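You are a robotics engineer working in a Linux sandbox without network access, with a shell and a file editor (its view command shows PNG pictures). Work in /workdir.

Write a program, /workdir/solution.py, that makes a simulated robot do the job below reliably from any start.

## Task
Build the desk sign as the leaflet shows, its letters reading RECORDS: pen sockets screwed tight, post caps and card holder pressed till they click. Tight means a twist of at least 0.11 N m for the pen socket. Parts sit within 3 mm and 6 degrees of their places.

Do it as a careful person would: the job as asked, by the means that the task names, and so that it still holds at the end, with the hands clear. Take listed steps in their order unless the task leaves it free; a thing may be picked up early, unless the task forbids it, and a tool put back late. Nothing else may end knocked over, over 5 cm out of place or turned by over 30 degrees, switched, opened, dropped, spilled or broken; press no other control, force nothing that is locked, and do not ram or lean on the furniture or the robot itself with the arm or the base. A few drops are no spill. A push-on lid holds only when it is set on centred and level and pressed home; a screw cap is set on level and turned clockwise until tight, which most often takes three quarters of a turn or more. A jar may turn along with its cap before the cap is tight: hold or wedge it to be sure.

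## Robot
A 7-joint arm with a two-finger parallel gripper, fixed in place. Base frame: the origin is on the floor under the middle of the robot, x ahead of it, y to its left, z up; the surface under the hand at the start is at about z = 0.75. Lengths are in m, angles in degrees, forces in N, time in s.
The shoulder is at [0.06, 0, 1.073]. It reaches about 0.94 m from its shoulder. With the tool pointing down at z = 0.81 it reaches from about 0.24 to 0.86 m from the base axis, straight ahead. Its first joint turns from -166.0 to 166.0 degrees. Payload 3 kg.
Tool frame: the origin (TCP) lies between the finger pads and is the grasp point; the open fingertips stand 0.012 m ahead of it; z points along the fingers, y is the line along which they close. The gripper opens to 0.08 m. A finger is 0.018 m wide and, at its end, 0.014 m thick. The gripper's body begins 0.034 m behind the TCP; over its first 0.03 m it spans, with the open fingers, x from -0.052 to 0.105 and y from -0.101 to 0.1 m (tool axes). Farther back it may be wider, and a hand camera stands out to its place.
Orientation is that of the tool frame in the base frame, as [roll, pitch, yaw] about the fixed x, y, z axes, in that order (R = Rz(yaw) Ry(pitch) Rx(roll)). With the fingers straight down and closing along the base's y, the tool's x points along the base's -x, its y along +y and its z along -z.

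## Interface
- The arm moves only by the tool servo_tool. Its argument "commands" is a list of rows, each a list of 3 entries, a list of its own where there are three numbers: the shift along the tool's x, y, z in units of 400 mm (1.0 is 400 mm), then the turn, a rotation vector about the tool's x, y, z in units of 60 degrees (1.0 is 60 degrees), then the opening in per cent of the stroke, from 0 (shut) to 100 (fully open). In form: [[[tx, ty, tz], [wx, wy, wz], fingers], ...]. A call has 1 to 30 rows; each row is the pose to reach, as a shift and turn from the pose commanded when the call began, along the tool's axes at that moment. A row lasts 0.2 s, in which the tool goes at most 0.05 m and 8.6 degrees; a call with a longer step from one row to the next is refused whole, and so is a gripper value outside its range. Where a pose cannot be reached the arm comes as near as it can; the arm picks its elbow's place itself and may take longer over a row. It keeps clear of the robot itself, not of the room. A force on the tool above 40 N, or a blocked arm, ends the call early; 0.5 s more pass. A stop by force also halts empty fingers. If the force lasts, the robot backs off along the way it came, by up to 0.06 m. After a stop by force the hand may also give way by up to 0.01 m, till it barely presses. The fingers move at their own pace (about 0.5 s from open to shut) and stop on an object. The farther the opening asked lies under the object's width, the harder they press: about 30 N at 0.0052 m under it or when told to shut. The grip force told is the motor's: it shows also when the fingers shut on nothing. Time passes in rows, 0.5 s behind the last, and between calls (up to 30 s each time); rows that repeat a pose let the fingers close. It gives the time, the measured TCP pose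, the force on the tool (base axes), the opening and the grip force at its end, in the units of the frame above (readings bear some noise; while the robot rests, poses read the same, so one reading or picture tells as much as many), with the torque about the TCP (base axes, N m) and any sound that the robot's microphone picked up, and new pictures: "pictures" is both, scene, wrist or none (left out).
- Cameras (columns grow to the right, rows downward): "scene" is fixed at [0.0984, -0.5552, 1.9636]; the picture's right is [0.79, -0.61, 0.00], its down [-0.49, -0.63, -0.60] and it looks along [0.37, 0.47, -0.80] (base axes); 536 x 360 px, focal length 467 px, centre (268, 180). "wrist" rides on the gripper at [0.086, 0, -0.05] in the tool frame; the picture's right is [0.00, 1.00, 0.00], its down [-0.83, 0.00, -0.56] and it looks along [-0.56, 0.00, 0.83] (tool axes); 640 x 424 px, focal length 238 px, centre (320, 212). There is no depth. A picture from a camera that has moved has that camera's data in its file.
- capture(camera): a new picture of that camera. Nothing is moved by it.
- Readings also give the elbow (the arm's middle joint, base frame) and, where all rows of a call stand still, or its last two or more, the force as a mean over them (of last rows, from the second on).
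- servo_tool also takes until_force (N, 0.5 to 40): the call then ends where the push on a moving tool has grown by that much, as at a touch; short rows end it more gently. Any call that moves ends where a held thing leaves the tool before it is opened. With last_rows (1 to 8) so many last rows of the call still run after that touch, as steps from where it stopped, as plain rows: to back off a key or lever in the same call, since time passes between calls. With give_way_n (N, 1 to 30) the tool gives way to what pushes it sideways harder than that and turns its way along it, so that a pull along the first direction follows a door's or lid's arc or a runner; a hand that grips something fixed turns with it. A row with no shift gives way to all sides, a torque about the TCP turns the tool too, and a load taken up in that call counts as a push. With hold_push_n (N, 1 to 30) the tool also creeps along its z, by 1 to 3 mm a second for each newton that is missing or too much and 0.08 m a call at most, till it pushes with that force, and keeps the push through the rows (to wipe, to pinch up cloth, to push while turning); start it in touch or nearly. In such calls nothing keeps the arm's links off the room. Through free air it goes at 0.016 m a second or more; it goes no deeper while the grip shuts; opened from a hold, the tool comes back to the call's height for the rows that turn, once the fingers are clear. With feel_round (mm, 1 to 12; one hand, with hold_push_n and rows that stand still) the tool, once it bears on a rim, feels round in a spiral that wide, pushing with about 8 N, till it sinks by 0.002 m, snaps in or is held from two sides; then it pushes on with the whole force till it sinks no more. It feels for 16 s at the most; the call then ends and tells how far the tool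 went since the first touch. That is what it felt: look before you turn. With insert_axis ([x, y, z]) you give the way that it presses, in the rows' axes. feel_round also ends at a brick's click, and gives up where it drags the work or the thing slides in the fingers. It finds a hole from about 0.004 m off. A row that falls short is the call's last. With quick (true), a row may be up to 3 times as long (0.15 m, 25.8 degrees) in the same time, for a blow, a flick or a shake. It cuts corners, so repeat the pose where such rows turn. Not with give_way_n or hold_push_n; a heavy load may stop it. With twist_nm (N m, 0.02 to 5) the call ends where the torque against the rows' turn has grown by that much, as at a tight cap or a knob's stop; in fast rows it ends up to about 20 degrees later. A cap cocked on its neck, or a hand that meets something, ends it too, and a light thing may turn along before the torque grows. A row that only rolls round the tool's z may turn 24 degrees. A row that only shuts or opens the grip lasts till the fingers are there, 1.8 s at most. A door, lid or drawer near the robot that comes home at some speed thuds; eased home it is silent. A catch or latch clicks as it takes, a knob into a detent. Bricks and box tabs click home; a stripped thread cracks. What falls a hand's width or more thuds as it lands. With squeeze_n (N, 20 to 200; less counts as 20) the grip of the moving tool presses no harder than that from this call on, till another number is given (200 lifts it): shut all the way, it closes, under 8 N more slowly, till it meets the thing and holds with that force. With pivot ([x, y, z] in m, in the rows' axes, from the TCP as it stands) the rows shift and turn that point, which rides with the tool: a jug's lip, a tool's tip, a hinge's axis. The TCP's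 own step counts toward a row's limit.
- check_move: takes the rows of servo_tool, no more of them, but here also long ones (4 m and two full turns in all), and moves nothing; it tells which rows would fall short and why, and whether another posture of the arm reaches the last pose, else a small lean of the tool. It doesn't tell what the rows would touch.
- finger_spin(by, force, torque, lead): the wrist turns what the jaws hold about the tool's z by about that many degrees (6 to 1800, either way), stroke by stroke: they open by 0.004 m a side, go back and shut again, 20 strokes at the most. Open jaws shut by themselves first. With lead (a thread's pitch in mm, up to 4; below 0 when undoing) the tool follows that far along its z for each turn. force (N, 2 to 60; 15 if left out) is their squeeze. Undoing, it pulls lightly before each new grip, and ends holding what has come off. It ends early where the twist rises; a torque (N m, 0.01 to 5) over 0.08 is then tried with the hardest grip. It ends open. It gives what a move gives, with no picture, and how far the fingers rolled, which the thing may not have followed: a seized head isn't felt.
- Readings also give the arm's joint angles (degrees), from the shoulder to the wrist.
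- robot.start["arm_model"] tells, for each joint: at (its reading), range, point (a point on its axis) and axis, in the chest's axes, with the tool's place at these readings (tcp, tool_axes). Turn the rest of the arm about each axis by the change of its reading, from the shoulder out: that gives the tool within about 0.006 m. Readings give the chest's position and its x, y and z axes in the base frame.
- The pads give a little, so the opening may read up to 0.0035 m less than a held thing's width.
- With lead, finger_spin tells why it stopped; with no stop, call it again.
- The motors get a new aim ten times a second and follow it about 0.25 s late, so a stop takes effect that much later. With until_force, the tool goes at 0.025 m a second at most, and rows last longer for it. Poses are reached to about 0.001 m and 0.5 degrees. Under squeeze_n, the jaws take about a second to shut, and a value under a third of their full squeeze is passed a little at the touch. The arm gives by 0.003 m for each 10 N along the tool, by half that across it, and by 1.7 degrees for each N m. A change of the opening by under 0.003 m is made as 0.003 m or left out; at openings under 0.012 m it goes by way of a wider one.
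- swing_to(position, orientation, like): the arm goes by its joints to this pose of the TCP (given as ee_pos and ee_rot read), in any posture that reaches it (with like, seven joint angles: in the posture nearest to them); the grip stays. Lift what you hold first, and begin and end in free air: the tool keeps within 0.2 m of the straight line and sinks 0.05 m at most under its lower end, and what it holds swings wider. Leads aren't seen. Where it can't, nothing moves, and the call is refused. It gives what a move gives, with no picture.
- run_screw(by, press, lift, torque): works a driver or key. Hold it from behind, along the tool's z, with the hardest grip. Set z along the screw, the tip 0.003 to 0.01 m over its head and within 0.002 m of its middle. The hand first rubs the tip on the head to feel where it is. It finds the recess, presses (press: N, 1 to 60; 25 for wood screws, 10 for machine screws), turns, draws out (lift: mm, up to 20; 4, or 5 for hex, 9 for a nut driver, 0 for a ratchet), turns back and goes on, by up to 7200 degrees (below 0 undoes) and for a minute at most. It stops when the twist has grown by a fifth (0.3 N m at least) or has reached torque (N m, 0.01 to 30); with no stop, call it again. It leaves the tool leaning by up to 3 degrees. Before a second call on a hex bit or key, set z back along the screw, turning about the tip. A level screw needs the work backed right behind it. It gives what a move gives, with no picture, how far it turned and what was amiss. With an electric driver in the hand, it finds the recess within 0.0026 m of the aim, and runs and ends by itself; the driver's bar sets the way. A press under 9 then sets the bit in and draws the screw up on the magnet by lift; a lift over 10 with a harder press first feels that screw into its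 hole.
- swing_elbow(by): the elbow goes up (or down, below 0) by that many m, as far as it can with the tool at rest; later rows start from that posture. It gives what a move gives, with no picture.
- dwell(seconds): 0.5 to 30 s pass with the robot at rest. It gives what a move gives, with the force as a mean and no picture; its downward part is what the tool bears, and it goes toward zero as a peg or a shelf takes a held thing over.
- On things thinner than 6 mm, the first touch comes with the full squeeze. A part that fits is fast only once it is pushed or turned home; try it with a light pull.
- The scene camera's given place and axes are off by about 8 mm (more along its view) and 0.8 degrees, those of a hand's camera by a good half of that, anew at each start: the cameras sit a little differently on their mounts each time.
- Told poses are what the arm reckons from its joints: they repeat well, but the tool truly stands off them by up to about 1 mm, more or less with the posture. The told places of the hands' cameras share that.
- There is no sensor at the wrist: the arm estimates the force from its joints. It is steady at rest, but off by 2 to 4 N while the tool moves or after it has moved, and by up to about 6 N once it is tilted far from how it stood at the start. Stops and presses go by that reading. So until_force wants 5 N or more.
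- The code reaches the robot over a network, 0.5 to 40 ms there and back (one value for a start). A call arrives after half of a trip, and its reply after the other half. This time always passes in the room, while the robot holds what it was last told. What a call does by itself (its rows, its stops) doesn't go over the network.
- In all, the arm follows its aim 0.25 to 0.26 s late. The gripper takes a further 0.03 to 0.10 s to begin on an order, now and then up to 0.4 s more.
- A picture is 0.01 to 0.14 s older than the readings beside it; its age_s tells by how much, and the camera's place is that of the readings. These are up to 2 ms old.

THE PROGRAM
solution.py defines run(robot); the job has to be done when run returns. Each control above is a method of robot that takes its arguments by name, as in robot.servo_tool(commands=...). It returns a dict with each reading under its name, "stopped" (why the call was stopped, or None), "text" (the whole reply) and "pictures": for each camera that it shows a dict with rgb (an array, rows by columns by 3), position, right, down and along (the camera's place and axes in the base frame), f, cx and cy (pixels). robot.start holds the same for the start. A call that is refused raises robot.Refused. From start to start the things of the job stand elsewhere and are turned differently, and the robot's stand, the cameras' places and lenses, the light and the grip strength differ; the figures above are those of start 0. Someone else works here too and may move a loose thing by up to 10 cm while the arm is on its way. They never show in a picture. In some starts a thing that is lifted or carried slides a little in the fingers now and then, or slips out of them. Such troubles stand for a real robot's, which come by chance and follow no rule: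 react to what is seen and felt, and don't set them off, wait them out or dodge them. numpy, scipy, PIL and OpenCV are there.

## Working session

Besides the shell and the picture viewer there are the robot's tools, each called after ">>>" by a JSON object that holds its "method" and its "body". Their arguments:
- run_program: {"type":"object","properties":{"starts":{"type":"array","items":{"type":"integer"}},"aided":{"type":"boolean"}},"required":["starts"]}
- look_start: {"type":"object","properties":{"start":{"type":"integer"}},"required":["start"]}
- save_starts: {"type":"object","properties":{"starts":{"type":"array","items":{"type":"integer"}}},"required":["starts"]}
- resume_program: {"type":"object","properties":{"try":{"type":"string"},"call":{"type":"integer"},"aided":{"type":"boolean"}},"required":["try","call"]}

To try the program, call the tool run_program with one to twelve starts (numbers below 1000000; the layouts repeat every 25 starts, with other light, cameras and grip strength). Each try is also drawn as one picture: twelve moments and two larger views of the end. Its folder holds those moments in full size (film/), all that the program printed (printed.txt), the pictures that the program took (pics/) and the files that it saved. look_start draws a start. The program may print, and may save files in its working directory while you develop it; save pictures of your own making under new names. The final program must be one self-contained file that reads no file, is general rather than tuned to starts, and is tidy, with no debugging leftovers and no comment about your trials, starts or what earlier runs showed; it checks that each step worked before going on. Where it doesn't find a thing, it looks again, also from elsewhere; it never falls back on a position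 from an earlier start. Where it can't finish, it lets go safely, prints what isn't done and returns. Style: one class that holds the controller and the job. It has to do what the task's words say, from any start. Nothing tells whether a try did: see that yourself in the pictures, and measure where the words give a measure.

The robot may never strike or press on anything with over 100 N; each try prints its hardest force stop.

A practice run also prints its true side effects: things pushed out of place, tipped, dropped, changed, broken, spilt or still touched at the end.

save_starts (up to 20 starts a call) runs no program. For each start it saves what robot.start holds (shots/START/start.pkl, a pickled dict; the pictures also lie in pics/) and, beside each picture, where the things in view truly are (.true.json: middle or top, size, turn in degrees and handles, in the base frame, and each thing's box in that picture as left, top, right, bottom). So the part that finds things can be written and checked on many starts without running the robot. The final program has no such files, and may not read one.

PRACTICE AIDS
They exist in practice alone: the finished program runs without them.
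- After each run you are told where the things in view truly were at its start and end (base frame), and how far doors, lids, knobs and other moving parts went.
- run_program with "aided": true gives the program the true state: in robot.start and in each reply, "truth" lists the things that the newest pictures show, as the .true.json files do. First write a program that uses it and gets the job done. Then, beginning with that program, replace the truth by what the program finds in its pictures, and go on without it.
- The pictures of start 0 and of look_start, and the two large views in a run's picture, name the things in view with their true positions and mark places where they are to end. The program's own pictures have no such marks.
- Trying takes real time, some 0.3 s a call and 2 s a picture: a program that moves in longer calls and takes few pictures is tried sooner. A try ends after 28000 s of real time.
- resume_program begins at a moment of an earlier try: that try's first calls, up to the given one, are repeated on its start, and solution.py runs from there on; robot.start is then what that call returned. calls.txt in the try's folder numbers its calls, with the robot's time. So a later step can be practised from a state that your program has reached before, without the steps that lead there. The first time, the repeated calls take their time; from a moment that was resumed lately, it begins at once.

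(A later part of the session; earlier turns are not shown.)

```bash
cd /workdir && cat src/j_job.py | sed -n 381,720p
```

```text
            self.check_hold(self.snap())
            if norm(turn_between(thing.T, goal)) < 6:
                break
        self.creep(shifted(goal, 6 * MM * UP) @ inverse(thing.in_hand), 9, 4 * MM)
        self.creep(shifted(goal, -12 * MM * UP) @ inverse(thing.in_hand), 6, 0.7 * MM)
        flat = shifted(flat, (middle(thing) - place(flat, thing.kind.centre)) * [1, 1, 0])
        self.let_go()
        thing.T, thing.laid = flat, thing.laid + 1
        self.make_sure_of(thing, self.snap())

    # ------------------------------------------------------------ seating

    def seat_seen(self, seat, view):
        """The seat's pose as a picture from close by shows it."""
        T, hosts = self.plinth.T @ seat.T, [self.seated[host] for host in seat.hosts]
        if hosts:
            for host in hosts:
                self.refit(host, view, 4)
            off = [(host.T - self.plinth.T @ place_of.T)[:3, 3] for host, place_of in zip(hosts, seat.hosts)]
            return shifted(T, np.clip(np.mean(off, 0), -MM, MM) * [1, 1, 0])
        near = norm(PLINTH.edges[:, :3] - seat.T[:3, 3]) < 0.06
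        rims = make_shape([PLINTH.edges[near]], [PLINTH.boxes])
        blockers = boxes_of(*self.things)
        blockers[:, 3, :3] += 1.5 * MM
        return fit(rims, self.plinth.T, [view], blockers, (1, 1, 0.01, 0.01, 0.01, 0.01), (3, 2, 2))[0] @ seat.T

    def bring_over(self, seat):
        """Holds the thing just over its seat; gives the thing's pose when it is in."""
        thing, checked, squared = self.held, False, False
        tools = self.plinth.T @ seat.T @ thing.kind.twins @ inverse(thing.in_hand)
        cost = self.strain(tools, self.gap + PLAY, self.world(), 4 * MM, -1 * MM)
        cost += np.array([norm(turn_between(self.tool, T)) for T in tools]) / 240
        cost += norm(((tools @ CAMERA) - self.plinth.T)[:, :2, 3]) / 0.1
        cost[1:] += 4 * (thing.kind in (PLATE, PACK))       # these keep their fronts to the front
        if not np.isfinite(cost.min()):
            raise Trouble(f'the {thing.kind.name} cannot be seated as it is held')
        twin = thing.kind.twins[cost.argmin()]
        goal = self.plinth.T @ seat.T @ twin
        over = (seat.depth + 14 * MM) * UP
        for _ in range(5):
            self.carry(shifted(goal, over), 14 * MM)
            view = self.snap()
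            self.check_hold(view)
            if thing.kind is PLATE and not squared and (thing.score < 0.5 or not same_pose(thing.in_hand, thing.gripped, 2, 1.3)):
                self.square_up()
                squared = True
                continue
            if self.follow_up(self.plinth, [view], False) < 0.3 and not checked:
                self.check_plinth()
                goal, checked = self.plinth.T @ seat.T @ twin, True
                continue
            goal = self.seat_seen(seat, view) @ twin
            if same_pose(shifted(goal, over), thing.T, 3, 3):
                return goal
        raise Trouble(f'the {thing.kind.name} does not come over its seat')

    def insert(self, seat, proud=0.0):
        """Sets the held thing into its seat, but for so many mm; gives the hand's pose when it is home."""
        thing, bottom = self.held, np.inf
        for feel in (2.5, 4, 5):
            goal = self.bring_over(seat)
            tool, sank = goal @ inverse(thing.in_hand), False
            self.settle(shifted(tool, (seat.depth + 4 * MM) * UP), 0.4 * MM, 2)
            self.creep(shifted(tool, -6 * MM * UP))
            if (self.tool - tool)[2, 3] > (proud + 1.5) * MM:
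                sank = self.send([self.tool] * 3, hold_push_n=10, feel_round=feel, insert_axis=(-self.tool[2, :3]).tolist())
                self.creep(shifted(self.tool, ((tool - self.tool)[2, 3] - 2 * MM) * UP))
            short = (self.tool - tool)[2, 3]
            if -4.5 * MM < short < (proud + 2) * MM:
                return tool
            if sank and abs(self.tool[2, 3] - bottom) < 1 * MM and seat.how == 'insert' and thing.kind is not PLATE:
                self.feel_slide(goal[2, 3])
                return self.tool
            bottom = self.tool[2, 3] if sank else np.inf
            if short > seat.depth + 1.5 * MM and thing.kind is not PLATE:
                self.feel_slide(goal[2, 3] + seat.depth)
            self.rise(max(goal[2, 3] + seat.depth - thing.T[2, 3], 0) + 14 * MM, 8 * MM)
            if thing.kind is PLATE:
                self.square_up()
        raise Trouble(f'the {thing.kind.name} does not go in')

    def press(self, seat):
        """Sets the held thing on its seat and presses it till it clicks."""
        thing, self.clicked = self.held, False
        self.insert(seat, 3)
        self.send([self.tool] * 12, hold_push_n=30)
        if not self.clicked:
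            self.let_go()
            top = shifted(self.tool, place(self.plinth.T @ seat.T, thing.kind.size * UP) + FINGERTIP * UP - self.tool[:3, 3])
            self.set_fingers(0)
            self.travel(hand(top[:3, 3] + 10 * MM * UP, yaw_and_lean(top)[0]), 1 * MM)
            self.creep(shifted(self.tool, -14 * MM * UP))
            self.send([self.tool] * 12, hold_push_n=30)
            if not self.clicked:
                self.creep(shifted(self.tool, -4 * MM * UP), 12, 0.5 * MM)
            self.rise(0.04)
        if not self.clicked:
            raise Trouble(f'the {thing.kind.name} did not click')
        self.fastened.add(seat)

    def screw(self, seat):
        """Sets the held thing on its stud and turns it till it is tight."""
        thing, tool = self.held, self.insert(seat, 4.5)
        self.settle(shifted(tool, (self.tool - tool)[2, 3] * UP), 0.7 * MM, 1)
        self.send([self.tool] * 5, hold_push_n=3)
        self.held, thing.T, rolled = None, self.plinth.T @ seat.T, 0
        for _ in range(3):
            self.note(self.robot.finger_spin(by=1080, force=15, torque=0.16, lead=1.25))
            rolled += self.reply.get('fingers rolled', 0)
            if self.reply['stopped']:
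                break
        self.opening = self.gap
        self.rise(0.05, 10 * MM)
        self.check_plinth()
        if rolled < 1000 or rolled > 3000:
            self.forget(thing)
            raise Trouble(f'the {thing.kind.name} did not take the thread')
        self.fastened.add(seat)

    def misfit(self, thing, seat):
        """How far a part is from its seat, as a share of what the leaflet allows."""
        goal = self.plinth.T @ seat.T
        angle = min(norm(turn_between(thing.T, T)) for T in goal @ thing.kind.twins)
        if thing.kind.round:
            angle = np.degrees(np.arccos(min(thing.T[2, 2], 1)))
        return max(norm(middle(thing) - place(goal, thing.kind.centre)) / (3 * MM), angle / 6)

    def is_home(self, thing, seat):
        """Whether a part stands well enough in its seat; the more often a pen was set, the more it may lean."""
        allowed = 0.6 + 0.05 * self.tried[seat] if thing.kind.wobble > 1 else 0.7
        return seat.how == 'insert' and self.misfit(thing, seat) < allowed

    def see_lean(self, pen, seat):
        """Finds from two sides how a pen leans against the rim of its socket."""
        kind, goal, blockers = pen.kind, self.plinth.T @ seat.T, self.blockers(pen)
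        views = [self.snap(), self.look_near(goal, (0, 0, 80), (0, -100, 190))]
        T = best_start(kind, leanings(kind, goal), views, blockers, grid(1.5, 1.5), 120)[0]
        T = fit(kind, T, views, blockers, (1, 1, 0.3, 3, 3, 1))[0]
        pen.T = shifted(T, (goal - T)[:3] @ [*kind.pivot, 1] + 0.8 * MM * unit(T[:3, 2] * [1, 1, 0]))

    def sits(self, thing, seat, view):
        """Whether a picture shows the part in its seat."""
        self.follow_up(self.plinth, [view], False)
        thing.T = self.plinth.T @ seat.T
        seen = self.refit(thing, view, 6) and self.misfit(thing, seat) < 2
        if not (seen and thing.kind.wobble > 1):
            thing.T = self.plinth.T @ seat.T
        return seen

    def seat_held(self, seat):
        """Brings the held thing home, lets it go and sees that it sits."""
        thing = self.held
        self.tried[seat] += 1
        getattr(self, seat.how)(seat)
        self.seated[seat] = thing
        if self.held:
            self.let_go()
        if seat in self.fastened:
            thing.T = self.plinth.T @ seat.T
        elif not (self.sits(thing, seat, self.snap())
                  or any(self.sits(thing, seat, view) for view in self.look_round(middle(thing), 80, 240, 3))):
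            self.forget(thing)
            raise Trouble(f'the {thing.kind.name} does not seem to sit')
        elif thing.kind.wobble > 1:
            self.see_lean(thing, seat)
            if not self.is_home(thing, seat):
                del self.seated[seat]

    def handle(self, thing, seat):
        """Brings a thing one step nearer to its seat or, with no seat, out of the way."""
        kind, move = thing.kind, self.next_move(thing, seat, bool(seat), self.trays * bool(seat))
        for slack in (0, 1.5 * MM, 3 * MM) if seat else ():
            if not np.isfinite(move.cost):
                self.slack = slack
                move = self.next_move(thing, seat, True, self.trays, True)
        if not np.isfinite(move.cost):
            thing.bother = np.inf
            if seat:
                self.forget(thing)
            raise Trouble(f'there is no room to take the {kind.name}')
        if move.in_the_way:
            self.handle(move.in_the_way[0], None)
        elif hasattr(move, 'by'):
            self.slide(move)
        elif lies_flat(kind, thing.T):
            self.lean_in_gap(thing, move)
        else:
            self.failed.append(thing.T @ move.T)
            self.take(thing, move, seat.label if seat and len(kind.ways) > 1 and (kind.tells or kind.prints) else None)
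            self.failed.pop()
            if move.then:
                self.put_aside(move.then, 400 if seat else 120)
            else:
                self.seat_held(seat)

    def work_on(self, seat):
        self.slack = 0.0
        if self.held and self.held.kind is seat.kind:
            self.seat_held(seat)
            return
        thing = self.choose(seat)
        if self.is_home(thing, seat):
            self.seated[seat] = thing
        elif lies_flat(thing.kind, thing.T):
            self.stand_up(thing, seat)
        else:
            self.handle(thing, seat)

    def loose(self, kind):
        return [thing for thing in self.things if thing.kind is kind and thing not in self.seated.values()]

    def choose(self, seat):
        """A loose part for the seat, known well enough to be taken."""
        kind = seat.kind
        if kind is LETTER or not self.loose(kind) or self.last in self.lost[-1:]:
            self.seek(kind)
        loose = self.loose(kind)
        if not loose:
            raise Trouble(f'no {kind.name} is to be seen')
        if kind is LETTER:
            self.last = self.choose_letter(loose, seat)
            return self.last
        if self.last not in loose:
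            self.last = min(loose, key=lambda thing: self.plan(thing, seat, False).cost if len(loose) > 1 else 0)
            if kind.hides_itself:
                self.look_again(self.last)
        thing = self.last
        if len(kind.ways) > 1 and (kind.tells or kind.prints):
            self.inspect(thing, lambda: turn_right_way(thing)[0] > 0.3)
            turn_right_way(thing)
        return thing

    def choose_letter(self, loose, seat):
        """The block that reads as the seat's letter, with all the open seats in mind."""
        seats = [seat] + [other for other in SEATS if other.kind is LETTER and other not in (seat, *self.seated)]
        for _ in range(len(loose)):
            worth = np.array([[thing.evidence[:, LETTER.labels.index(other.label)].max() for other in seats] for thing in loose])
            worth[:, 0] = np.where(worth[:, 0] > 1, 1.05, 1) * worth[:, 0]
            rows, columns = linear_sum_assignment(-worth)
            thing = loose[rows[columns.argmin()]]
            if self.last in loose and LETTER.labels[self.last.evidence.max(0).argmax()] == seat.label:
                thing = self.last

            def sure():
                best = thing.evidence.max(0)
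                return (turn_right_way(thing, seat.label)[0] > 0.6
                        and best[LETTER.labels.index(seat.label)] > max(np.sort(best)[-2] + 0.6, 1.0))
            self.inspect(thing, sure)
            if sure():
                return thing
            if thing.evidence.max() < 1:
                if any(alike(thing, other) for other in self.lost):
                    self.handle(thing, None)
                else:
                    self.forget(thing)
                break
        raise Trouble(f'no letter reads {seat.label}')

    def recover(self):
        """Gets the hand clear after some trouble, and empty if what it holds can be put down."""
        thing = self.held
        if not thing:
            self.set_fingers(self.gap + 6 * MM)
            self.rise(np.clip(DESK + 0.13 - self.tool[2, 3], 0, 0.04))
            return
        self.rise(self.sunk(thing) + 10 * MM, 8 * MM)
        if thing.kind is PLATE:     # it is hard to take up again once it lies flat
            return
        stops = ways_home(thing.kind, np.zeros(len(grips(thing.kind).cost)), False)[2]
        self.put_aside(min(stops, key=lambda rest: lay_down(thing, rest.side)[0]))

    def attempt(self, step, *details):
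        """Does a step, and recovers if it goes wrong."""
        for action in (lambda: step(*details), self.recover):
            try:
                return action()
            except (Trouble, self.robot.Refused) as trouble:
                print(trouble)

    def look_over(self):
        """Looks the sign over from the front; what isn't seen in its seat is no longer taken for home."""
        views = self.tour([((0.6 * x, 0), (x, -130)) for x in (120, 0, -120)], 250)
        self.follow_up(self.plinth, views)
        self.review(views)

    def open_seats(self):
        return [seat for seat in SEATS if seat not in self.seated]

    def build(self):
        """Works through the leaflet till each part is seen to be home, or a seat has had its tries."""
        tries = dict.fromkeys(SEATS, 15)
        for _ in range(3):
            while self.open_seats():
                seat = self.open_seats()[0]
                if tries[seat] <= 0:
                    return
                self.attempt(self.work_on, seat)
                tries[seat] -= 1 if self.loose(seat.kind) else 3
            self.attempt(self.look_over)
            if not self.open_seats():
                return

    def push_back(self, tray):
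        """Slides a tray back to where it stood."""
        by = self.drawn[tray] - middle(tray)
        if norm(by) > 15 * MM:
            move = self.tray_slide(tray, by * min(0.175 / norm(by), 1))
            if not np.isfinite(move.cost) or move.in_the_way:
                raise Trouble('a tray cannot be pushed back')
            self.slide(move)

    def leave(self):
        """Sets down what the hand still holds, and takes the hand clear of the desk."""
        if self.held:
            self.travel(shifted(self.tool, self.free_spots(400)[0] + 0.15 * UP - self.tool[:3, 3]))
            self.creep(shifted(self.tool, -0.16 * UP), stride=4 * MM)
            self.let_go()
        self.travel(self.site @ hand((0, -0.2, 0.25), 90))

    def run(self):
        try:
            self.find_plinth()
            self.survey()
        except (Trouble, self.robot.Refused) as trouble:
            print(trouble)
        else:
            self.build()
            for tray in 2 * list(self.drawn) * (not self.held):
                self.attempt(self.push_back, tray)
            self.attempt(self.leave)
        undone = [f'{seat.kind.name} {seat.label}'.strip() for seat in self.open_seats()]
        print('not done: ' + ', '.join(undone) if undone else 'the sign is built')


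def run(robot):
    SignBuilder(robot).run()
```

```bash
cd /workdir && cat src/a_geom.py src/b_shapes.py src/c_parts.py
```

```text
"""Builds the desk sign with one arm and the camera on its hand.

Every part is found by fitting its outline to wrist pictures, taken by a grip that is
checked against a model of the desk, stood up first if it lies, and set into the plinth.
Lengths are in m and angles in degrees; poses are 4 x 4 matrices in the base frame.
"""
import itertools
from collections import Counter

import cv2
import numpy as np
from scipy.optimize import linear_sum_assignment
from scipy.spatial.transform import Rotation

MM = 0.001
UP = np.array([0.0, 0.0, 1.0])


class Record:
    """Named values that belong together."""

    def __init__(self, **values):
        vars(self).update(values)


# ---------------------------------------------------------------- poses

def pose(p=(0, 0, 0), R=None):
    T = np.eye(4)
    T[:3, 3] = p
    if R is not None:
        T[:3, :3] = R
    return T


def turn(axis, angle):
    """The pose that turns by angle about 'x', 'y' or 'z'."""
    i, j = {'x': (1, 2), 'y': (2, 0), 'z': (0, 1)}[axis]
    T = np.eye(4)
    T[i, i] = T[j, j] = np.cos(np.radians(angle))
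    T[j, i] = np.sin(np.radians(angle))
    T[i, j] = -T[j, i]
    return T


def at(x=0.0, y=0.0, z=0.0, yaw=0.0):
    """A level pose, its place given in mm."""
    return pose(np.array([x, y, z]) * MM) @ turn('z', yaw)


def inverse(T):
    return pose(-T[:3, :3].T @ T[:3, 3], T[:3, :3].T)


def place(T, points):
    return np.asarray(points) @ T[:3, :3].T + T[:3, 3]


def shifted(T, by):
    """A pose, or a stack of poses, moved by a vector."""
    return T + (pose(by) - np.eye(4))


def nudged(T, twist, centre):
    """T after a shift twist[:3] and a turn twist[3:] (radians) about centre."""
    R = Rotation.from_rotvec(twist[3:]).as_matrix()
    return pose(centre + twist[:3] - R @ centre, R) @ T


def turn_between(A, B):
    """The rotation vector (base axes, degrees) that takes the axes of A to those of B."""
    return Rotation.from_matrix(B[:3, :3] @ A[:3, :3].T).as_rotvec(degrees=True)


def heading(v):
    return np.degrees(np.arctan2(v[1], v[0]))


def wrap(angle):
    return (angle + 180.0) % 360.0 - 180.0


def norm(v):
    return np.linalg.norm(v, axis=-1)


def unit(v):
    return v / np.maximum(norm(v), 1e-12)[..., None]


def hand(p, yaw, tilt=0.0):
    """Fingers down with the camera looking along yaw; tilt swings the fingers that way."""
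    return pose(p) @ turn('z', yaw) @ turn('y', 180.0 - tilt)


# ---------------------------------------------------------------- shapes
# A shape is a set of edge points (for pictures) and of boxes (for hiding and for clearance).
# An edge row holds: point, direction, the two faces' normals, the least and the most of those
# faces that look at the camera while the edge shows, and the side on which it is brighter.

SHARP, OUTLINE, HOLLOW = (1, 2), (1, 1), (2, 2)


def edge_rows(a, b, first, second, rule, bright=(0, 0, 0), step=2.0):
    a, b = np.array(a, float), np.array(b, float)
    length = norm(b - a)
    step = step if length < 4.5 else min(step, length / 10)
    count = max(1, int((length - 1.0) / step))
    share = 0.5 + (np.arange(count) - (count - 1) / 2) * step / length
    rest = np.r_[(b - a) / length, first, second, rule, bright]
    return np.c_[(a + share[:, None] * (b - a)) * MM, np.tile(rest, (count, 1))]


def sides(outline):
    """For an anticlockwise outline: each side's ends, its normal and that of the side before."""
    outline = np.array(outline, float)
    run = unit(np.roll(outline, -1, 0) - outline)
    out = np.c_[run[:, 1], -run[:, 0], np.zeros(len(run))]
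    return zip(outline, np.roll(outline, -1, 0), out, np.roll(out, 1, 0))


def rectangle(w, d, x=0.0, y=0.0):
    return [(x + i * w / 2, y + j * d / 2) for i, j in ((-1, -1), (1, -1), (1, 1), (-1, 1))]


def circle(d, x=0.0, y=0.0):
    a = np.arange(32) * np.pi / 16
    return np.c_[x + d / 2 * np.cos(a), y + d / 2 * np.sin(a)]


def prism(outline, low, high, step=2.0):
    upright = OUTLINE if len(outline) > 16 else SHARP
    return np.vstack([rows for a, b, out, before in sides(outline) for rows in (
        edge_rows([*a, high], [*b, high], out, UP, SHARP, step=step),
        edge_rows([*a, low], [*b, low], out, -UP, SHARP, step=step),
        edge_rows([*a, low], [*a, high], out, before, upright, step=step))])


def barrel(lower, upper, low, high, step=4.0):
    """The outline of a round stretch that goes from the lower diameter to the upper."""
    return np.vstack([edge_rows([*a * lower, low], [*a * upper, high], out, before, OUTLINE, step=step)
                      for a, _, out, before in sides(circle(1))])


def mouth(outline, z, facing=UP):
    """The rim of a hole."""
    return np.vstack([edge_rows([*a, z], [*b, z], facing, facing, HOLLOW)
                      for a, b, _, _ in sides(outline)])


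def recess(outline, floor, rim):
    """The border of a recess's pale floor, as it shows from steeply enough above."""
    rows = []
    for a, b, out, _ in sides(outline):
        slope = (rim - floor) / np.ptp(np.array(outline) @ out[:2])
        rows += [edge_rows([*a, floor], [*b, floor], -out, UP + slope * out, HOLLOW, -out, 2.5),
                 edge_rows([*a, rim], [*b, rim], -out, UP - slope * out, OUTLINE, -out, 2.5)]
    return np.vstack(rows)


def moved_edges(T, rows):
    rows = rows.copy()
    rows[:, :3] = place(T, rows[:, :3])
    for k in (3, 6, 9, 14):
        rows[:, k:k + 3] = rows[:, k:k + 3] @ T[:3, :3].T
    return rows


def box(x, y, z, frame=np.eye(4)):
    """A box between the given bounds (mm): its pose, with the half sizes in the last row."""
    bounds = np.array([x, y, z], float) * MM
    B = frame @ pose(bounds.mean(1))
    B[3, :3] = np.ptp(bounds, axis=1) / 2
    return B[None]


def block(w, d, low, high, frame=np.eye(4)):
    return box((-w / 2, w / 2), (-d / 2, d / 2), (low, high), frame)


def drum(d, low, high, frame=np.eye(4)):
    return np.vstack([block(0.94 * d, 0.46 * d, low, high, frame @ turn('z', a))
                      for a in (0, 45, 90, 135)])


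def moved_boxes(T, boxes):
    """The boxes as they stand for a pose T, or for each of a stack of poses."""
    out = T[..., None, :, :3] @ boxes[..., :3, :]
    out[..., :3, 3] += T[..., None, :3, 3]
    out[..., 3, :] = boxes[..., 3, :]
    return out


def corners(boxes):
    signs = np.array(list(itertools.product((-1, 1), repeat=3)))
    offsets = np.einsum('bij,bkj->bki', boxes[:, :3, :3], signs * boxes[:, None, 3, :3])
    return (boxes[:, None, :3, 3] + offsets).reshape(-1, 3)


def hidden(eye, points, boxes, grow=0.0):
    """Which points some box hides from the eye."""
    if not len(boxes) or not len(points):
        return np.zeros(len(points), bool)
    middle = points.mean(0)
    sight = middle - eye
    rel = boxes[:, :3, 3] - eye
    off = rel - np.clip(rel @ sight / (sight @ sight), 0, 1)[:, None] * sight
    boxes = boxes[norm(off) < norm(boxes[:, 3, :3]) + norm(points - middle).max() + abs(grow)]
    R, half = boxes[:, :3, :3], boxes[:, None, 3, :3] + grow
    start = np.einsum('bi,bij->bj', eye - boxes[:, :3, 3], R)[:, None]
    run = (points - eye) @ R + 1e-12
    a, b = (-half - start) / run, (half - start) / run
    enter, leave = np.minimum(a, b).max(-1), np.maximum(a, b).min(-1)
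    return ((enter < leave) & (enter < 1) & (leave > 0)).any(0)


def box_gaps(A, B):
    """How far apart two equally long lists of boxes are at least, pair by pair."""
    a, b = A[:, :3, :3].swapaxes(1, 2), B[:, :3, :3].swapaxes(1, 2)
    across = np.cross(a[:, :, None], b[:, None]).reshape(-1, 9, 3)
    across = np.where(norm(across)[..., None] > 1e-3, unit(across), a[:, :1])
    axes = np.concatenate([a, b, across], 1)
    apart = np.abs(axes @ (B[:, :3, 3] - A[:, :3, 3])[..., None])
    for S in (A, B):
        apart = apart - np.abs(axes @ S[:, :3, :3]) @ S[:, 3, :3, None]
    return apart[..., 0].max(1)


def point_gaps(points, boxes):
    """The distance from each point to each box."""
    local = np.tensordot(points, boxes[:, :3, :3], (-1, 1))
    local = local - np.einsum('bi,bij->bj', boxes[:, :3, 3], boxes[:, :3, :3])
    return norm(np.maximum(np.abs(local) - boxes[:, 3, :3], 0))


def clearance(movers, boxes, enough):
    """For each set of moving boxes, its least gap to the fixed boxes, up to enough."""
    gaps = np.full(len(movers), float(enough))
    rough = point_gaps(movers[..., :3, 3], boxes) - norm(movers[..., 3, :3])[..., None]
    which, own, other = np.nonzero(rough < enough)
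    for k in range(0, len(which), 20000):
        some = slice(k, k + 20000)
        np.minimum.at(gaps, which[some], box_gaps(movers[which[some], own[some]], boxes[other[some]]))
    return gaps


# ---------------------------------------------------------------- the things
# Sizes are in mm. A thing's frame has its origin under its middle, z up and y to its back.

DESK = 0.75
NO_BOXES = np.zeros((0, 4, 4))
SAME = np.eye(4)[None]


def make_shape(edges, boxes, hides_itself=False, round=False, pivot=None, **more):
    boxes = np.vstack(boxes)
    ends = corners(boxes)
    centre = (ends.min(0) + ends.max(0)) / 2
    return Record(edges=np.vstack(edges), boxes=boxes, hides_itself=hides_itself, round=round, centre=centre,
                  pivot=centre if pivot is None else pivot, size=np.ptp(ends, axis=0), **more)


PLINTH_TOP, TRAY_TOP = 24, 14
SLOTS = [(40 * k, -60) for k in range(-3, 4)]
STUDS = [(76, -6), (130, -6)]
POST_HOLES = [(-89.5, 58), (89.5, 58)]
POT_SEAT, HOLDER_SEAT, INKPOT_SEAT = (-126, -6), (-51, -6), (20, -6)

PLINTH = make_shape(
    [recess(rectangle(27, 17, *slot), 14, 22) for slot in SLOTS]
    + [recess(rectangle(19.4, 19.4, *hole), 8, 22) for hole in POST_HOLES]
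    + [recess(outline, 16, 22) for outline in (
        circle(37, *POT_SEAT), rectangle(51, 31.2, *HOLDER_SEAT), rectangle(32, 25.1, *INKPOT_SEAT))]
    + [moved_edges(at(*stud), prism(circle(6.2), PLINTH_TOP, 32.3)[::2]) for stud in STUDS],
    [block(320, 160, 0, PLINTH_TOP)] + [block(6, 6, 0, 33, at(*stud)) for stud in STUDS])

LETTER_TRAY = make_shape([prism(rectangle(260, 240), 0, TRAY_TOP, 4)], [block(260, 240, 0, TRAY_TOP)])
FITTINGS_TRAY = make_shape(
    [LETTER_TRAY.edges, prism(rectangle(109, 29, -65, 85), TRAY_TOP, 32, 4),
     prism(rectangle(109, 29, 70, 85), TRAY_TOP, 50, 4)],
    [LETTER_TRAY.boxes, block(110, 30, 0, 32, at(-65, 85)), block(110, 30, 0, 50, at(70, 85))], True)

SLOPE = turn('x', 52.5)
LEAFLET = make_shape(
    [moved_edges(SLOPE, edge_rows([*a, 4], [*b, 4], UP, UP, HOLLOW, -out, 4))
     for a, b, out, _ in sides(rectangle(425, 320, 0, 162))],
    [box((-214, 214), (0, 335), (-200, 5), SLOPE)], core=box((-170, 170), (0, 335), (-200, 5), SLOPE))

# Seen from the plinth: the desk, and the room that the hand leaves to what else stands on it.
SURROUNDINGS = np.vstack([
    box((-1500, 1500), (-500, 900), (-100, 0)), box((0, 400), (0, 470), (0, 100), at(494, -55, 0, -5)),
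    box((-900, -520), (150, 420), (0, 90)), box((-900, 900), (360, 900), (0, 330))])


def spins(step):
    return np.array([turn('z', angle) for angle in range(0, 360, step)])


def with_flip(poses, height):
    """The poses, and the same with the part end over end."""
    return np.vstack([poses, poses @ at(z=height) @ turn('x', 180)])


def jaw_faces(width, breadth, low, high, heights, frame=np.eye(4), cost=0.0):
    """Two faces to grip, width apart along the frame's y; the heights are where on them."""
    return Record(width=width * MM, breadth=breadth, low=low, high=high, heights=heights, frame=frame, cost=cost)


def make_part(name, count, colour, edges, boxes, twins, faces, ways=SAME, hides_itself=False, **more):
    """Twins are the turns that leave a part the same; ways are those that only keep its outline."""
    more = {'fill': 0.75, 'probes': (7,), 'squeeze': 200, 'bother': 6, 'wobble': 0.01, 'labels': ' ',
            'prints': [], 'tells': [], **more}
    return make_shape(edges, boxes, hides_itself, len(twins) > 4, name=name, count=count, colour=colour,
                      twins=twins, ways=ways, faces=faces, cache={}, **more)


ACROSS = turn('z', 90)
HOLDER_SECTION = [(-15, 0), (15, 0), (15, 34), (7, 34), (7, 12), (-7, 12), (-7, 34), (-15, 34)]

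SOCKET = make_part(
    'pen socket', 2, 'brass', [prism(circle(22), 0, 48)], [drum(22, 0, 48)], spins(15),
    [jaw_faces(22, 8, 0, 48, (8, 16, 24, 32, 40)),
     jaw_faces(48, 16, -8, 8, (0,), at(z=24) @ turn('x', 90), 1.5)], with_flip(SAME, 48))
POST = make_part(
    'post', 2, 'steel', [prism(rectangle(18, 18), 0, 88, 3)], [block(18, 18, 0, 88)], SAME,
    [jaw_faces(18, 18, 0, 88, (10, 27, 44, 61, 78), frame, cost) for frame, cost in ((np.eye(4), 0), (ACROSS, 0.3))],
    with_flip(spins(90), 88), fill=0.2, probes=(10, 84))
PLATE = make_part(
    'name plate', 1, 'teal', [prism(rectangle(172, 5), 0, 60, 4)], [block(172, 5, 0, 60)], spins(180),
    [jaw_faces(5, 130, 0, 60, (10, 30, 48), at(-21))], with_flip(SAME, 60), fill=0.3, probes=(7, 58), bother=np.inf)
CAP = make_part(
    'post cap', 2, 'brass', [prism(rectangle(25, 25), 0, 14)], [block(25, 25, 0, 14)], spins(90),
    [jaw_faces(25, 25, 0, 14, (7,))], with_flip(SAME, 14))
HOLDER = make_part(
    'card holder', 1, 'grey',
    [moved_edges(ACROSS @ turn('x', 90), prism(HOLDER_SECTION, -25, 25)),
     *(edge_rows([*a, 12], [*b, 12], out, out, HOLLOW) for a, b, out, _ in sides(rectangle(50, 30)))],
    [block(50, 30, 0, 12), box((-25, 25), (-15, -7), (0, 34)), box((-25, 25), (7, 15), (0, 34))], spins(180),
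    [jaw_faces(30, 50, 0, 34, (10, 17, 24)), jaw_faces(50, 8, 0, 34, (10, 17, 24), ACROSS @ at(11), 0.5)],
    hides_itself=True)
INKPOT = make_part(
    'inkpot', 1, 'violet', [prism(rectangle(29, 22.3), 0, 37), prism(circle(21), 37, 53.5)],
    [block(30, 23, 0, 38), drum(21, 38, 54)], spins(180),
    [jaw_faces(23, 28, 0, 37, (12, 20, 28)), jaw_faces(30, 21, 0, 37, (12, 20, 28), ACROSS, 0.3)],
    hides_itself=True, fill=0.3)
POT = make_part(
    'clip pot', 1, 'orange', [prism(circle(35.7), 0, 34)], [drum(36, 0, 34)], spins(15),
    [jaw_faces(36, 8, 0, 34, (10, 17, 24))], with_flip(SAME, 34))
PACK = make_part(
    'card pack', 1, 'mint', [prism(rectangle(88, 12), 0, 52, 3)], [block(88, 12, 0, 52)], spins(180),
    [jaw_faces(12, 88, 0, 52, (10, 26, 42)), jaw_faces(52, 12, -44, 44, (-32, 0, 32), at(z=26) @ turn('y', 90) @ ACROSS, 3.0)],
    with_flip(SAME, 52), squeeze=20, bother=20)
LETTER = make_part(
    'letter', 7, 'ivory', [prism(rectangle(25.8, 15.8), 0, 44)], [block(26, 16, 0, 44)], SAME,
    [jaw_faces(16, 26, 0, 44, (7, 14, 22, 30, 37)), jaw_faces(26, 16, 0, 44, (7, 14, 22, 30, 37), ACROSS, 0.3)],
    with_flip(spins(180), 44), probes=(7, 40))
PEN_EDGES = [barrel(2.5, 7.9, 1, 7.5, 0.25), barrel(10.8, 10.35, 14, 92), barrel(10.35, 7.9, 94, 131), mouth(circle(7.4), 131.5),
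             *(edge_rows([*a, z], [*b, z], out, out, HOLLOW) for a, b, out, _ in list(sides(circle(11)))[::2] for z in (60, 64.3))]
RED_PEN, BLUE_PEN = (make_part(
    f'{colour} pen', 1, colour, PEN_EDGES, [drum(10, 0, 132)], spins(15), [jaw_faces(10, 8, 0, 132, (66, 92, 112))],
    with_flip(SAME, 132), bother=np.inf, wobble=3, pivot=33 * MM * UP)
    for colour in ('red', 'blue'))
PARTS = [PLATE, PACK, RED_PEN, BLUE_PEN, POST, INKPOT, POT, SOCKET, CAP, HOLDER, LETTER]

# Where the trays have seats for parts: the tray, the part and its pose in the tray.
BERTHS = ([(0, LETTER, at(x, -85, 8)) for x in (-90, -30, 30, 90)] + [(0, LETTER, at(x, -20, 8)) for x in (-60, 0, 60)]
          + [(0, POST, at(x, 48, 8)) for x in (-95, -40)]
          + [(0, PLATE, at(0, 100, 8)), (1, PACK, at(-65, 85, 18))]
          + [(1, pen, at(x, 85, 18)) for x in (39, 99) for pen in (RED_PEN, BLUE_PEN)])
```

```bash
cd /workdir && cat src/d_vision.py src/e_arm.py
```

```text
# ---------------------------------------------------------------- pictures

# How far a fit may go from where it starts: shifts (mm) and turns (degrees), by x, y and z.
FREE, FLAT = (5, 5, 5, 10, 10, 10), (5, 5, 0.01, 0.01, 0.01, 10)


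def make_view(picture, tool=None, gap=0.0):
    """A picture, as brightness and two hues, with its camera's told pose; the hand's goes by the tool's."""
    axes = np.array([picture['right'], picture['down'], picture['along']]).T
    told = pose(picture['position'], Rotation.from_matrix(axes).as_matrix()) if tool is None else tool @ CAMERA
    rgb = cv2.GaussianBlur(picture['rgb'].astype(np.float32), (0, 0), 0.7)
    hues = -np.diff(np.log(rgb + 20), axis=2)
    fingers = NO_BOXES if tool is None else moved_boxes(tool, finger_boxes(gap))
    return Record(rgb=picture['rgb'], image=np.dstack([1.7 * rgb.mean(2), 90 * hues]), told=told, T=told, tool=tool,
                  f=picture['f'], centre=np.array([picture['cx'], picture['cy']]) - 0.5, fingers=fingers,
                  gains=np.ones(3), maps={})


def project(view, points):
    """Pixels of the points; those behind the camera land far outside the picture."""
    c = (points - view.T[:3, 3]) @ view.T[:3, :3]
    return np.where(c[..., 2:] > 0.01, c[..., :2] / np.maximum(c[..., 2:], 0.01) * view.f + view.centre, -999)


def in_frame(view, pixels, border=3):
    h, w = view.image.shape[:2]
    return ((pixels > border) & (pixels < np.array([w, h]) - 1 - border)).all(-1)


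def sample(image, pixels):
    """The image at a two-dimensional array of pixels."""
    return cv2.remap(image, pixels.astype(np.float32), None, cv2.INTER_LINEAR)


def in_sight(view, points, blockers):
    eye = view.T[:3, 3]
    return (in_frame(view, project(view, points)) & ~hidden(eye, points, view.fingers, 0.5 * MM)
            & ~hidden(eye, points, blockers, -0.5 * MM))


def edges_in_view(shape, T, view, blockers, most=None):
    """The shape's edge points that show, with their pixels and normals in the picture.

    Bright is the side of the normal on which an edge is brighter, where that is known, and
    inward the side on which the shape lies, where the edge is part of its outline.
    """
    rows = shape.edges
    sight = place(inverse(T), view.T[:3, 3]) - rows[:, :3]
    facing = ((rows[:, 6:9] * sight).sum(1) > 0).astype(int) + ((rows[:, 9:12] * sight).sum(1) > 0)
    keep = np.flatnonzero((facing >= rows[:, 12]) & (facing <= rows[:, 13]))
    if most and len(keep) > most:
        keep = keep[np.linspace(0, len(keep) - 1, most).astype(int)]
    X, whole = place(T, rows[keep, :3]), len(keep)
    shows = in_sight(view, X, blockers)
    if shape.hides_itself:
        shows &= ~hidden(view.T[:3, 3], X, moved_boxes(T, shape.boxes), -0.7 * MM)
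    rows, facing, X = rows[keep[shows]], facing[keep[shows]], X[shows]
    steps = np.array([0 * X, rows[:, 3:6], rows[:, 14:17], -rows[:, 6:9] - rows[:, 9:12]])
    pixels, along, bright, inward = project(view, X + MM * steps @ T[:3, :3].T)
    normal = unit(along - pixels)[:, ::-1] * [-1, 1]
    bright, inward = (np.sign(((side - pixels) * normal).sum(1)) for side in (bright, inward))
    return Record(X=X, pixels=pixels, normal=normal, bright=bright, inward=inward * (facing == 1),
                  share=len(X) / max(whole, 1))


def seek_edges(view, edges, reach):
    """For each point, how far along its normal the picture has an edge, and how clear it is."""
    steps = np.arange(-reach - 2, reach + 3)
    line = edges.pixels[:, None] + steps[:, None] * edges.normal[:, None]
    aside = edges.normal[:, None, ::-1] * [1, -1]
    before, on, after = (sample(view.image, line + k * aside) for k in (-1, 0, 1))
    profile = (before + on + after) / 3
    across, along = (profile[:, 2:] - profile[:, :-2]) / 2, (after - before)[:, 2:-2] / 2
    strength = norm(across) * (across[..., 0] * edges.bright[:, None] >= 0)
    left, mid, right = strength[:, :-2], strength[:, 1:-1], strength[:, 2:]
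    square = np.maximum(mid ** 2 - 3 * norm(along) ** 2, 0)
    clear = square / (square + 4.0 ** 2) * (mid >= left) * (mid > right)
    best = (clear * mid ** 0.25 * np.exp(-0.5 * (steps[2:-2] / reach) ** 2)).argmax(1)
    left, mid, right, clear = (a[np.arange(len(best)), best] for a in (left, mid, right, clear))
    offset = best - reach + np.clip(0.5 * (right - left) / np.maximum(2 * mid - left - right, 1e-6), -1, 1)
    return offset, clear


def edge_equations(shape, T, view, blockers, reach):
    """Misfits (pixels) of the shape's edges, how each grows as its point moves, and weights."""
    edges = edges_in_view(shape, T, view, blockers, 400)
    if not len(edges.X):
        return edges.X, edges.X, np.zeros(0), np.zeros(0)
    offset, clear = seek_edges(view, edges, reach)
    c = place(inverse(view.T), edges.X)
    rate = view.f / c[:, 2:] * np.c_[edges.normal, -(edges.normal * c[:, :2]).sum(1) / c[:, 2]]
    return edges.X, rate @ view.T[:3, :3].T, offset, clear / (1 + (offset / (0.35 * reach)) ** 2)


def fit(shape, T, views, blockers, leeway, reaches=(4, 3, 3, 2, 2, 2), axes=np.eye(3), barred=np.zeros(3)):
    """Moves the pose T, but not along barred, till the shape's edges lie on those of the pictures.

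    Gives the pose, and the share of the edge points that found their edge.
    """
    hold = np.kron(np.eye(2), axes) / (np.array(leeway) * np.repeat([MM, np.radians(1)], 3))
    hold = np.c_[hold, np.r_[0, 0, 0, 1e4 * shape.round * T[:3, 2]], np.r_[1e6 * barred, 0, 0, 0]]
    hold, gone, match = hold @ hold.T, np.zeros(6), 0.0
    for reach in reaches:
        centre = place(T, shape.pivot)
        found = [edge_equations(shape, T, view, blockers, reach) for view in views]
        if sum(len(X) for X, _, _, _ in found) < 8:
            return T, 0.0
        X, rate, offset, weight = (np.concatenate(part) for part in zip(*found))
        J = np.c_[rate, np.cross(X - centre, rate)]
        twist = np.linalg.solve(J.T * weight @ J + hold, J.T @ (weight * offset) - hold @ gone)
        T, gone, match = nudged(T, twist, centre), gone + twist, np.mean(np.minimum(1.5 * weight, 1))
    return T, match


def sighted(shape, T, view, blockers, doubt, turning, axes=np.eye(3)):
    """The pose T as one picture corrects it, and the share of the edges that match.

    A picture tells well in which direction a thing is, but not how far. That is settled by how
    much T is in doubt along each of the axes (mm).
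    """
    sight = (place(T, shape.pivot) - view.T[:3, 3]) @ axes
    return fit(shape, T, [view], blockers, (4, 4, 4, *turning), (5, 4, 3, 2, 2), axes, axes @ unit(sight / np.square(doubt)))


def fit_mount(shape, T, views):
    """Fits the camera's true place on the hand to the open fingers and to a shape on the desk, and that shape's pose."""
    in_hand = [Record(**{**vars(view), 'T': CAMERA, 'fingers': NO_BOXES}) for view in views]
    fingers = best_start(OPEN_FINGERS, SAME, in_hand, NO_BOXES, grid(15, 1, range(-15, 16)), 50)[0]
    mount, freedom = inverse(fingers @ CAMERA) @ CAMERA, np.eye(12)[:, [0, 1, 5, 6, 7, 8, 9, 10, 11]]
    for view in views:
        view.T = view.told @ mount
    T = best_start(shape, [T], views[:1], NO_BOXES, grid(20, 1), 200)[0]
    for reach in (8, 7, 6, 5, 4, 4, 3, 3, 2, 2, 2, 2):
        H, g = np.diag(np.tile(np.repeat([10 * MM, np.radians(1.0)], 3) ** -2.0, 2)), np.zeros(12)
        for what, where, view in [(shape, T, view) for view in views] + [(OPEN_FINGERS, SAME[0], view) for view in in_hand]:
            view.T = (view.told if what is shape else CAMERA) @ mount
            X, rate, offset, weight = edge_equations(what, where, view, NO_BOXES, reach)
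            own, moves = rate @ view.T[:3, :3], rate * (what is shape)
            J = np.c_[moves, np.cross(X - T[:3, 3], moves), -own, -np.cross(place(inverse(view.T), X), own)]
            H, g = H + J.T * weight @ J, g + J.T @ (weight * offset)
        twist = freedom @ np.linalg.solve(freedom.T @ H @ freedom, freedom.T @ g)
        T, mount = nudged(T, twist[:6], T[:3, 3]), mount @ nudged(np.eye(4), twist[6:], np.zeros(3))
    for view in views:
        view.T = view.told @ mount
    return T, mount


def ramp(x, low, high):
    return np.clip((x - low) / (high - low), 0, 1)


WOOD = np.array([170.0, 138.0, 94.0])   # the colours are scaled so that the trays have this one,
DESK_SHADE = 55                         # or less where the desk would then be brighter than this
PAINTS = {                              # of log(red / green), log(green / blue) and brightness
    'brass': lambda a, b, y: ramp(b - 1.5 * a, 0.22, 0.42) * ramp(b, 0.35, 0.55) * ramp(a, -0.1, -0.02),
    'orange': lambda a, b, y: ramp(a, 0.52, 0.68) * ramp(b / np.maximum(a, 0.1), 0.4, 0.55),
    'red': lambda a, b, y: ramp(a - b, 0.2, 0.5) * ramp(b, -0.15, -0.03),
    'violet': lambda a, b, y: ramp(a - 2 * b, 0.15, 0.45) * ramp(a + 0.1 * b, 0.02, 0.12) * ramp(b, 0.12, 0),
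    'blue': lambda a, b, y: ramp(b, -0.15, -0.35) * ramp(a, 0.25, 0.1),
    'teal': lambda a, b, y: ramp(a, -0.08, -0.22) * ramp(b, -0.3, -0.15),
    'mint': lambda a, b, y: ramp(b - a, 0.15, 0.25) * ramp(a, 0.02, -0.05) * ramp(b, 0.04, 0.12),
    'ivory': lambda a, b, y: ramp(a + b, 0.45, 0.3) * ramp(b, -0.08, 0.0) * ramp(a, -0.12, -0.05) * ramp(y, 58, 88),
    'grey': lambda a, b, y: ramp(a + b, 0.35, 0.18) * ramp(a + b, -0.45, -0.3) * ramp(y, 40, 65),
    'steel': lambda a, b, y: ramp(a + b, 0.45, 0.25) * ramp(a + b, -0.5, -0.3) * ramp(y, 50, 80)}


def paint(view, colour):
    """At each pixel, how like the colour it is, from 0 to 255."""
    if colour not in view.maps:
        rgb = cv2.GaussianBlur(view.rgb.astype(np.float32), (0, 0), 0.8) * view.gains.astype(np.float32)
        rgb = np.minimum(rgb, np.float32(255 * view.gains.min()))
        a, b = -np.diff(np.log(rgb + 8), axis=2).transpose(2, 0, 1)
        like = (255 * PAINTS[colour](a, b, rgb.mean(2))).astype(np.uint8)
        view.maps[colour] = cv2.morphologyEx(like, cv2.MORPH_CLOSE, np.ones((5, 5), np.uint8))
    return view.maps[colour]


def edge_field(view):
    """At each pixel, how clear an edge is and its doubled angle, as a vector."""
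    if 'edges' not in view.maps:
        gx, gy = (cv2.Sobel(view.image, -1, 1 - k, k, scale=1 / 8) for k in (0, 1))
        xx, yy, xy = (cv2.GaussianBlur((a * b).sum(-1), (0, 0), 0.8) for a, b in ((gx, gx), (gy, gy), (gx, gy)))
        field = np.dstack([xx - yy, 2 * xy]) / (xx + yy + 7.0 ** 2)[..., None]
        view.maps['edges'] = cv2.GaussianBlur(field, (0, 0), 0.8)
    return view.maps['edges']


def votes(shape, T, views, blockers, shifts, most=70, by_colour=True):
    """For each shift of T, how well the shape's edges and its colour meet those of the pictures."""
    total, count = np.zeros(len(shifts)), 0.2 * most
    for view in views:
        edges = edges_in_view(shape, T, view, blockers, most)
        if len(edges.X):
            c = np.float32(place(inverse(view.T), edges.X)) + np.float32(shifts @ view.T[:3, :3])[:, None]
            pixels, (u, v) = c[..., :2] / c[..., 2:] * view.f + view.centre, edges.normal.T
            total += sample(edge_field(view), pixels).reshape(len(shifts), -1) @ np.c_[u * u - v * v, 2 * u * v].ravel()
            count += len(edges.X)
            if by_colour and hasattr(shape, 'colour'):
                like, step = paint(view, shape.colour), 2.5 * edges.normal
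                total += (sample(like, pixels + step) / 255 - sample(like, pixels - step) / 255) @ edges.inward
    return total / count


def grid(half, step, heights=(0,)):
    """Shifts up to half (mm) either way, at some heights."""
    line = np.arange(-int(half / step), int(half / step) + 1) * step
    return np.array(list(itertools.product(line, line, heights))) * MM


def best_start(shape, poses, views, blockers, shifts, most=70, by_colour=True):
    """The one of the poses, shifted, that the pictures vote for, and its vote."""
    tallies = np.array([votes(shape, T, views, blockers, shifts, most, by_colour) for T in poses])
    k, j = np.unravel_index(tallies.argmax(), tallies.shape)
    return shifted(poses[k], shifts[j]), tallies[k, j]

# ---------------------------------------------------------------- the arm

CAMERA = pose((0.086, 0, -0.05)) @ turn('y', -34.2) @ turn('z', 90)     # on the hand, as told
FINGERTIP, WIDE = 12 * MM, 80 * MM
STRAIGHT = 30       # the elbow's angle at which the arm is all but stretched
HAND_BODY = np.vstack([
    box((-22, 22), (-102, 102), (-50, -34)), box((-27, 27), (-102, 102), (-70, -50)),
    box((-33, 33), (-102, 102), (-105, -70)), box((-45, 45), (-92, 92), (-155, -100)),
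    box((-53, -20), (-32, 32), (-85, -43)), box((25, 85), (-9, 9), (-92, -58)), box((-17, 17), (-12, 12), (-28, 1), CAMERA)])
SHUT_FINGERS = np.vstack([box((-wide, wide), side * np.array(y), z) for side in (-1, 1) for wide, y, z in (
    (9.5, (0, 14.7), (-13, 12.3)), (11, (2.5, 21), (-21, -9)), (11, (2.5, 27), (-40, -21)))])
FACING = np.array([1.0, 0.0, 0.0])
OPEN_FINGERS = make_shape(      # their lines that face the camera, by y and z, and the side that is paler
    [edge_rows([9, side * y0, z0], [9, side * y1, z1], FACING, FACING, HOLLOW, (0, side * paler, 0), 1.5)
     for side in (-1, 1) for y0, z0, y1, z1, paler in (
         (49.3, -5, 49.3, 9, 1), (54.4, -5, 54.4, 9, -1), (40.5, 9.7, 54, 9.7, 0), (47.4, -5.9, 40, -12.3, 1), (56.3, -6, 65, -19.5, -1))],
    [block(18, 108, -20, 10)])


def finger_boxes(gap):
    """The fingers at an opening, or at each of a list of openings."""
    boxes = np.tile(SHUT_FINGERS, np.shape(gap) + (1, 1, 1))
    boxes[..., 1, 3] += np.multiply.outer(gap, np.sign(SHUT_FINGERS[:, 1, 3])) / 2
    return boxes


def arm_model(start):
    """The joints' axes and the tool's pose at the start readings, in the base frame."""
    model = start['arm_model']
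    chest = pose(start['chest position'], Rotation.from_matrix(np.array(start['chest axes']).T).as_matrix())
    tool = pose(model['tcp'], Rotation.from_matrix(np.array(model['tool_axes']).T).as_matrix())
    axes = unit(np.array(model['axis'])) @ chest[:3, :3].T
    return Record(axes=axes, points=place(chest, model['point']), tool=chest @ tool,
                  skews=np.cross(axes[:, None], -np.eye(3)),
                  angles=np.array(model['at']), limits=np.array(model['range']).T)


def forward(arm, q):
    """For a stack of joint angles: the tool's poses, the joints' axes and points on them."""
    R, p = np.tile(np.eye(3), (len(q), 1, 1)), np.zeros((len(q), 3))
    axes, points = [], []
    for angle, axis, K, point in zip(np.radians(q - arm.angles).T, arm.axes, arm.skews, arm.points):
        axes.append(R @ axis)
        points.append(R @ point + p)
        R = R @ (np.eye(3) + np.sin(angle)[:, None, None] * K + (1 - np.cos(angle))[:, None, None] * (K @ K))
        p = points[-1] - R @ point
    T = np.tile(np.eye(4), (len(q), 1, 1))
    T[:, :3, :3], T[:, :3, 3] = R, p
    return T @ arm.tool, np.stack(axes, 1), np.stack(points, 1)


def follow(arm, q, paths):
    """The joint angles along paths (step, path, 4, 4) with the least joint motion, and the miss."""
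    q, trail, miss = np.array(q, float), [], 0.0
    for goals in paths:
        for _ in range(3):
            T, axes, points = forward(arm, q)
            error = np.c_[goals[:, :3, 3] - T[:, :3, 3],
                          0.5 * np.cross(T[:, :3, :3], goals[:, :3, :3], axis=1).sum(2)]
            J = np.concatenate([np.cross(axes, T[:, None, :3, 3] - points), axes], 2)
            step = (J @ np.linalg.solve(J.swapaxes(1, 2) @ J + 1e-4 * np.eye(6), error[..., None]))[..., 0]
            q = q + np.degrees(step) / np.maximum(np.abs(step).max(1, keepdims=True) / np.radians(25), 1)
            q[:, 3] = np.maximum(q[:, 3], STRAIGHT)
        trail.append(q)
        miss = np.maximum(miss, norm(error))
    return np.array(trail), miss


def joint_room(arm, q):
    """How many degrees the joints are from their ends, and elbow and wrist from being straight."""
    room = np.minimum(q - arm.limits[0], arm.limits[1] - q).min(-1)
    return np.minimum(room, np.minimum(q[..., 3] - STRAIGHT, q[..., 5] - 6))


def arm_clearance(arm, q, boxes):
    """The least gap of the forearm and wrist, taken as balls, to the boxes."""
    T, axes, points = forward(arm, q)
    elbow, wrist, along, side = points[:, 3], points[:, 4], axes[:, 4], axes[:, 5]
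    housing = [T[:, :3, 3] - back * T[:, :3, 2] for back in (0.16, 0.19, 0.22, 0.245)]
    balls = [(elbow, 0.10), (wrist - 0.33 * along, 0.08), (wrist - 0.25 * along, 0.07), (wrist, 0.058),
             ((wrist + housing[1]) / 2, 0.06)] + [(centre, 0.052) for centre in housing]
    balls += [(wrist + 0.072 * side - back * along, 0.058) for back in (0, 0.06, 0.12, 0.18)]
    centres, radii = zip(*balls)
    return (point_gaps(np.stack(centres, 1), boxes).min(2) - radii).min(1)


def yaw_and_lean(T):
    """A hand pose as the yaw of the upright hand and the turn that then leans it."""
    axis = np.cross(-UP, T[:3, 2])
    lean = unit(axis) * np.arctan2(norm(axis), -T[2, 2])
    yaw = heading(-Rotation.from_rotvec(-lean).apply(T[:3, 0]))
    return yaw, turn('z', -yaw)[:3, :3] @ lean


def blend(A, B, shares, long_way=False):
    """Poses between two poses of the hand: straight in place, even in yaw and in lean."""
    (yaw_a, lean_a), (yaw_b, lean_b) = yaw_and_lean(A), yaw_and_lean(B)
    swing = wrap(yaw_b - yaw_a)
    swing -= long_way * np.copysign(360, swing)
    shares = np.asarray(shares, float)[:, None]
    R = (Rotation.from_rotvec((yaw_a + shares * swing) * UP, degrees=True)
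         * Rotation.from_rotvec(lean_a + shares * (lean_b - lean_a)) * Rotation.from_rotvec([0, np.pi, 0]))
    out = np.tile(np.eye(4), (len(shares), 1, 1))
    out[:, :3, :3], out[:, :3, 3] = R.as_matrix(), A[:3, 3] + shares * (B[:3, 3] - A[:3, 3])
    return out


def waypoints(A, B, long_way=False, stride=0.035, swing=7.0):
    """The poses from A (left out) to B, at most stride and swing apart."""
    rough = blend(A, B, np.linspace(0, 1, 9), long_way)
    angle = 8 * max(norm(turn_between(a, b)) for a, b in zip(rough, rough[1:]))
    count = max(1, int(np.ceil(max(norm(B[:3, 3] - A[:3, 3]) / stride, angle / swing))))
    return blend(A, B, np.arange(1, count + 1) / count, long_way)


def postures(arm, tools):
    """Joint angles for each tool pose with the elbow up, and how much room the joints have."""
    paths, seeds = [], []
    for T in tools:
        bearing = heading(T[:3, 3] - arm.points[0])
        yaw = bearing + np.clip(wrap(yaw_and_lean(T)[0] - bearing - 45), -160, 160) + 45
        seeds.append([bearing, 25, 0, 120, 0, 35, bearing - yaw])
        paths.append(blend(hand(T[:3, 3], yaw), T, [0, 0, 0.2, 0.4, 0.6, 0.8, 1, 1]))
    paths = np.array(paths).swapaxes(0, 1)
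    q = follow(arm, seeds, paths[:-1])[0][-1]
    (q,), miss = follow(arm, q, paths[-1:])
    q = wrap(q - arm.limits.mean(0)) + arm.limits.mean(0)
    return q, np.where(miss < 0.002, joint_room(arm, q), -99)
```

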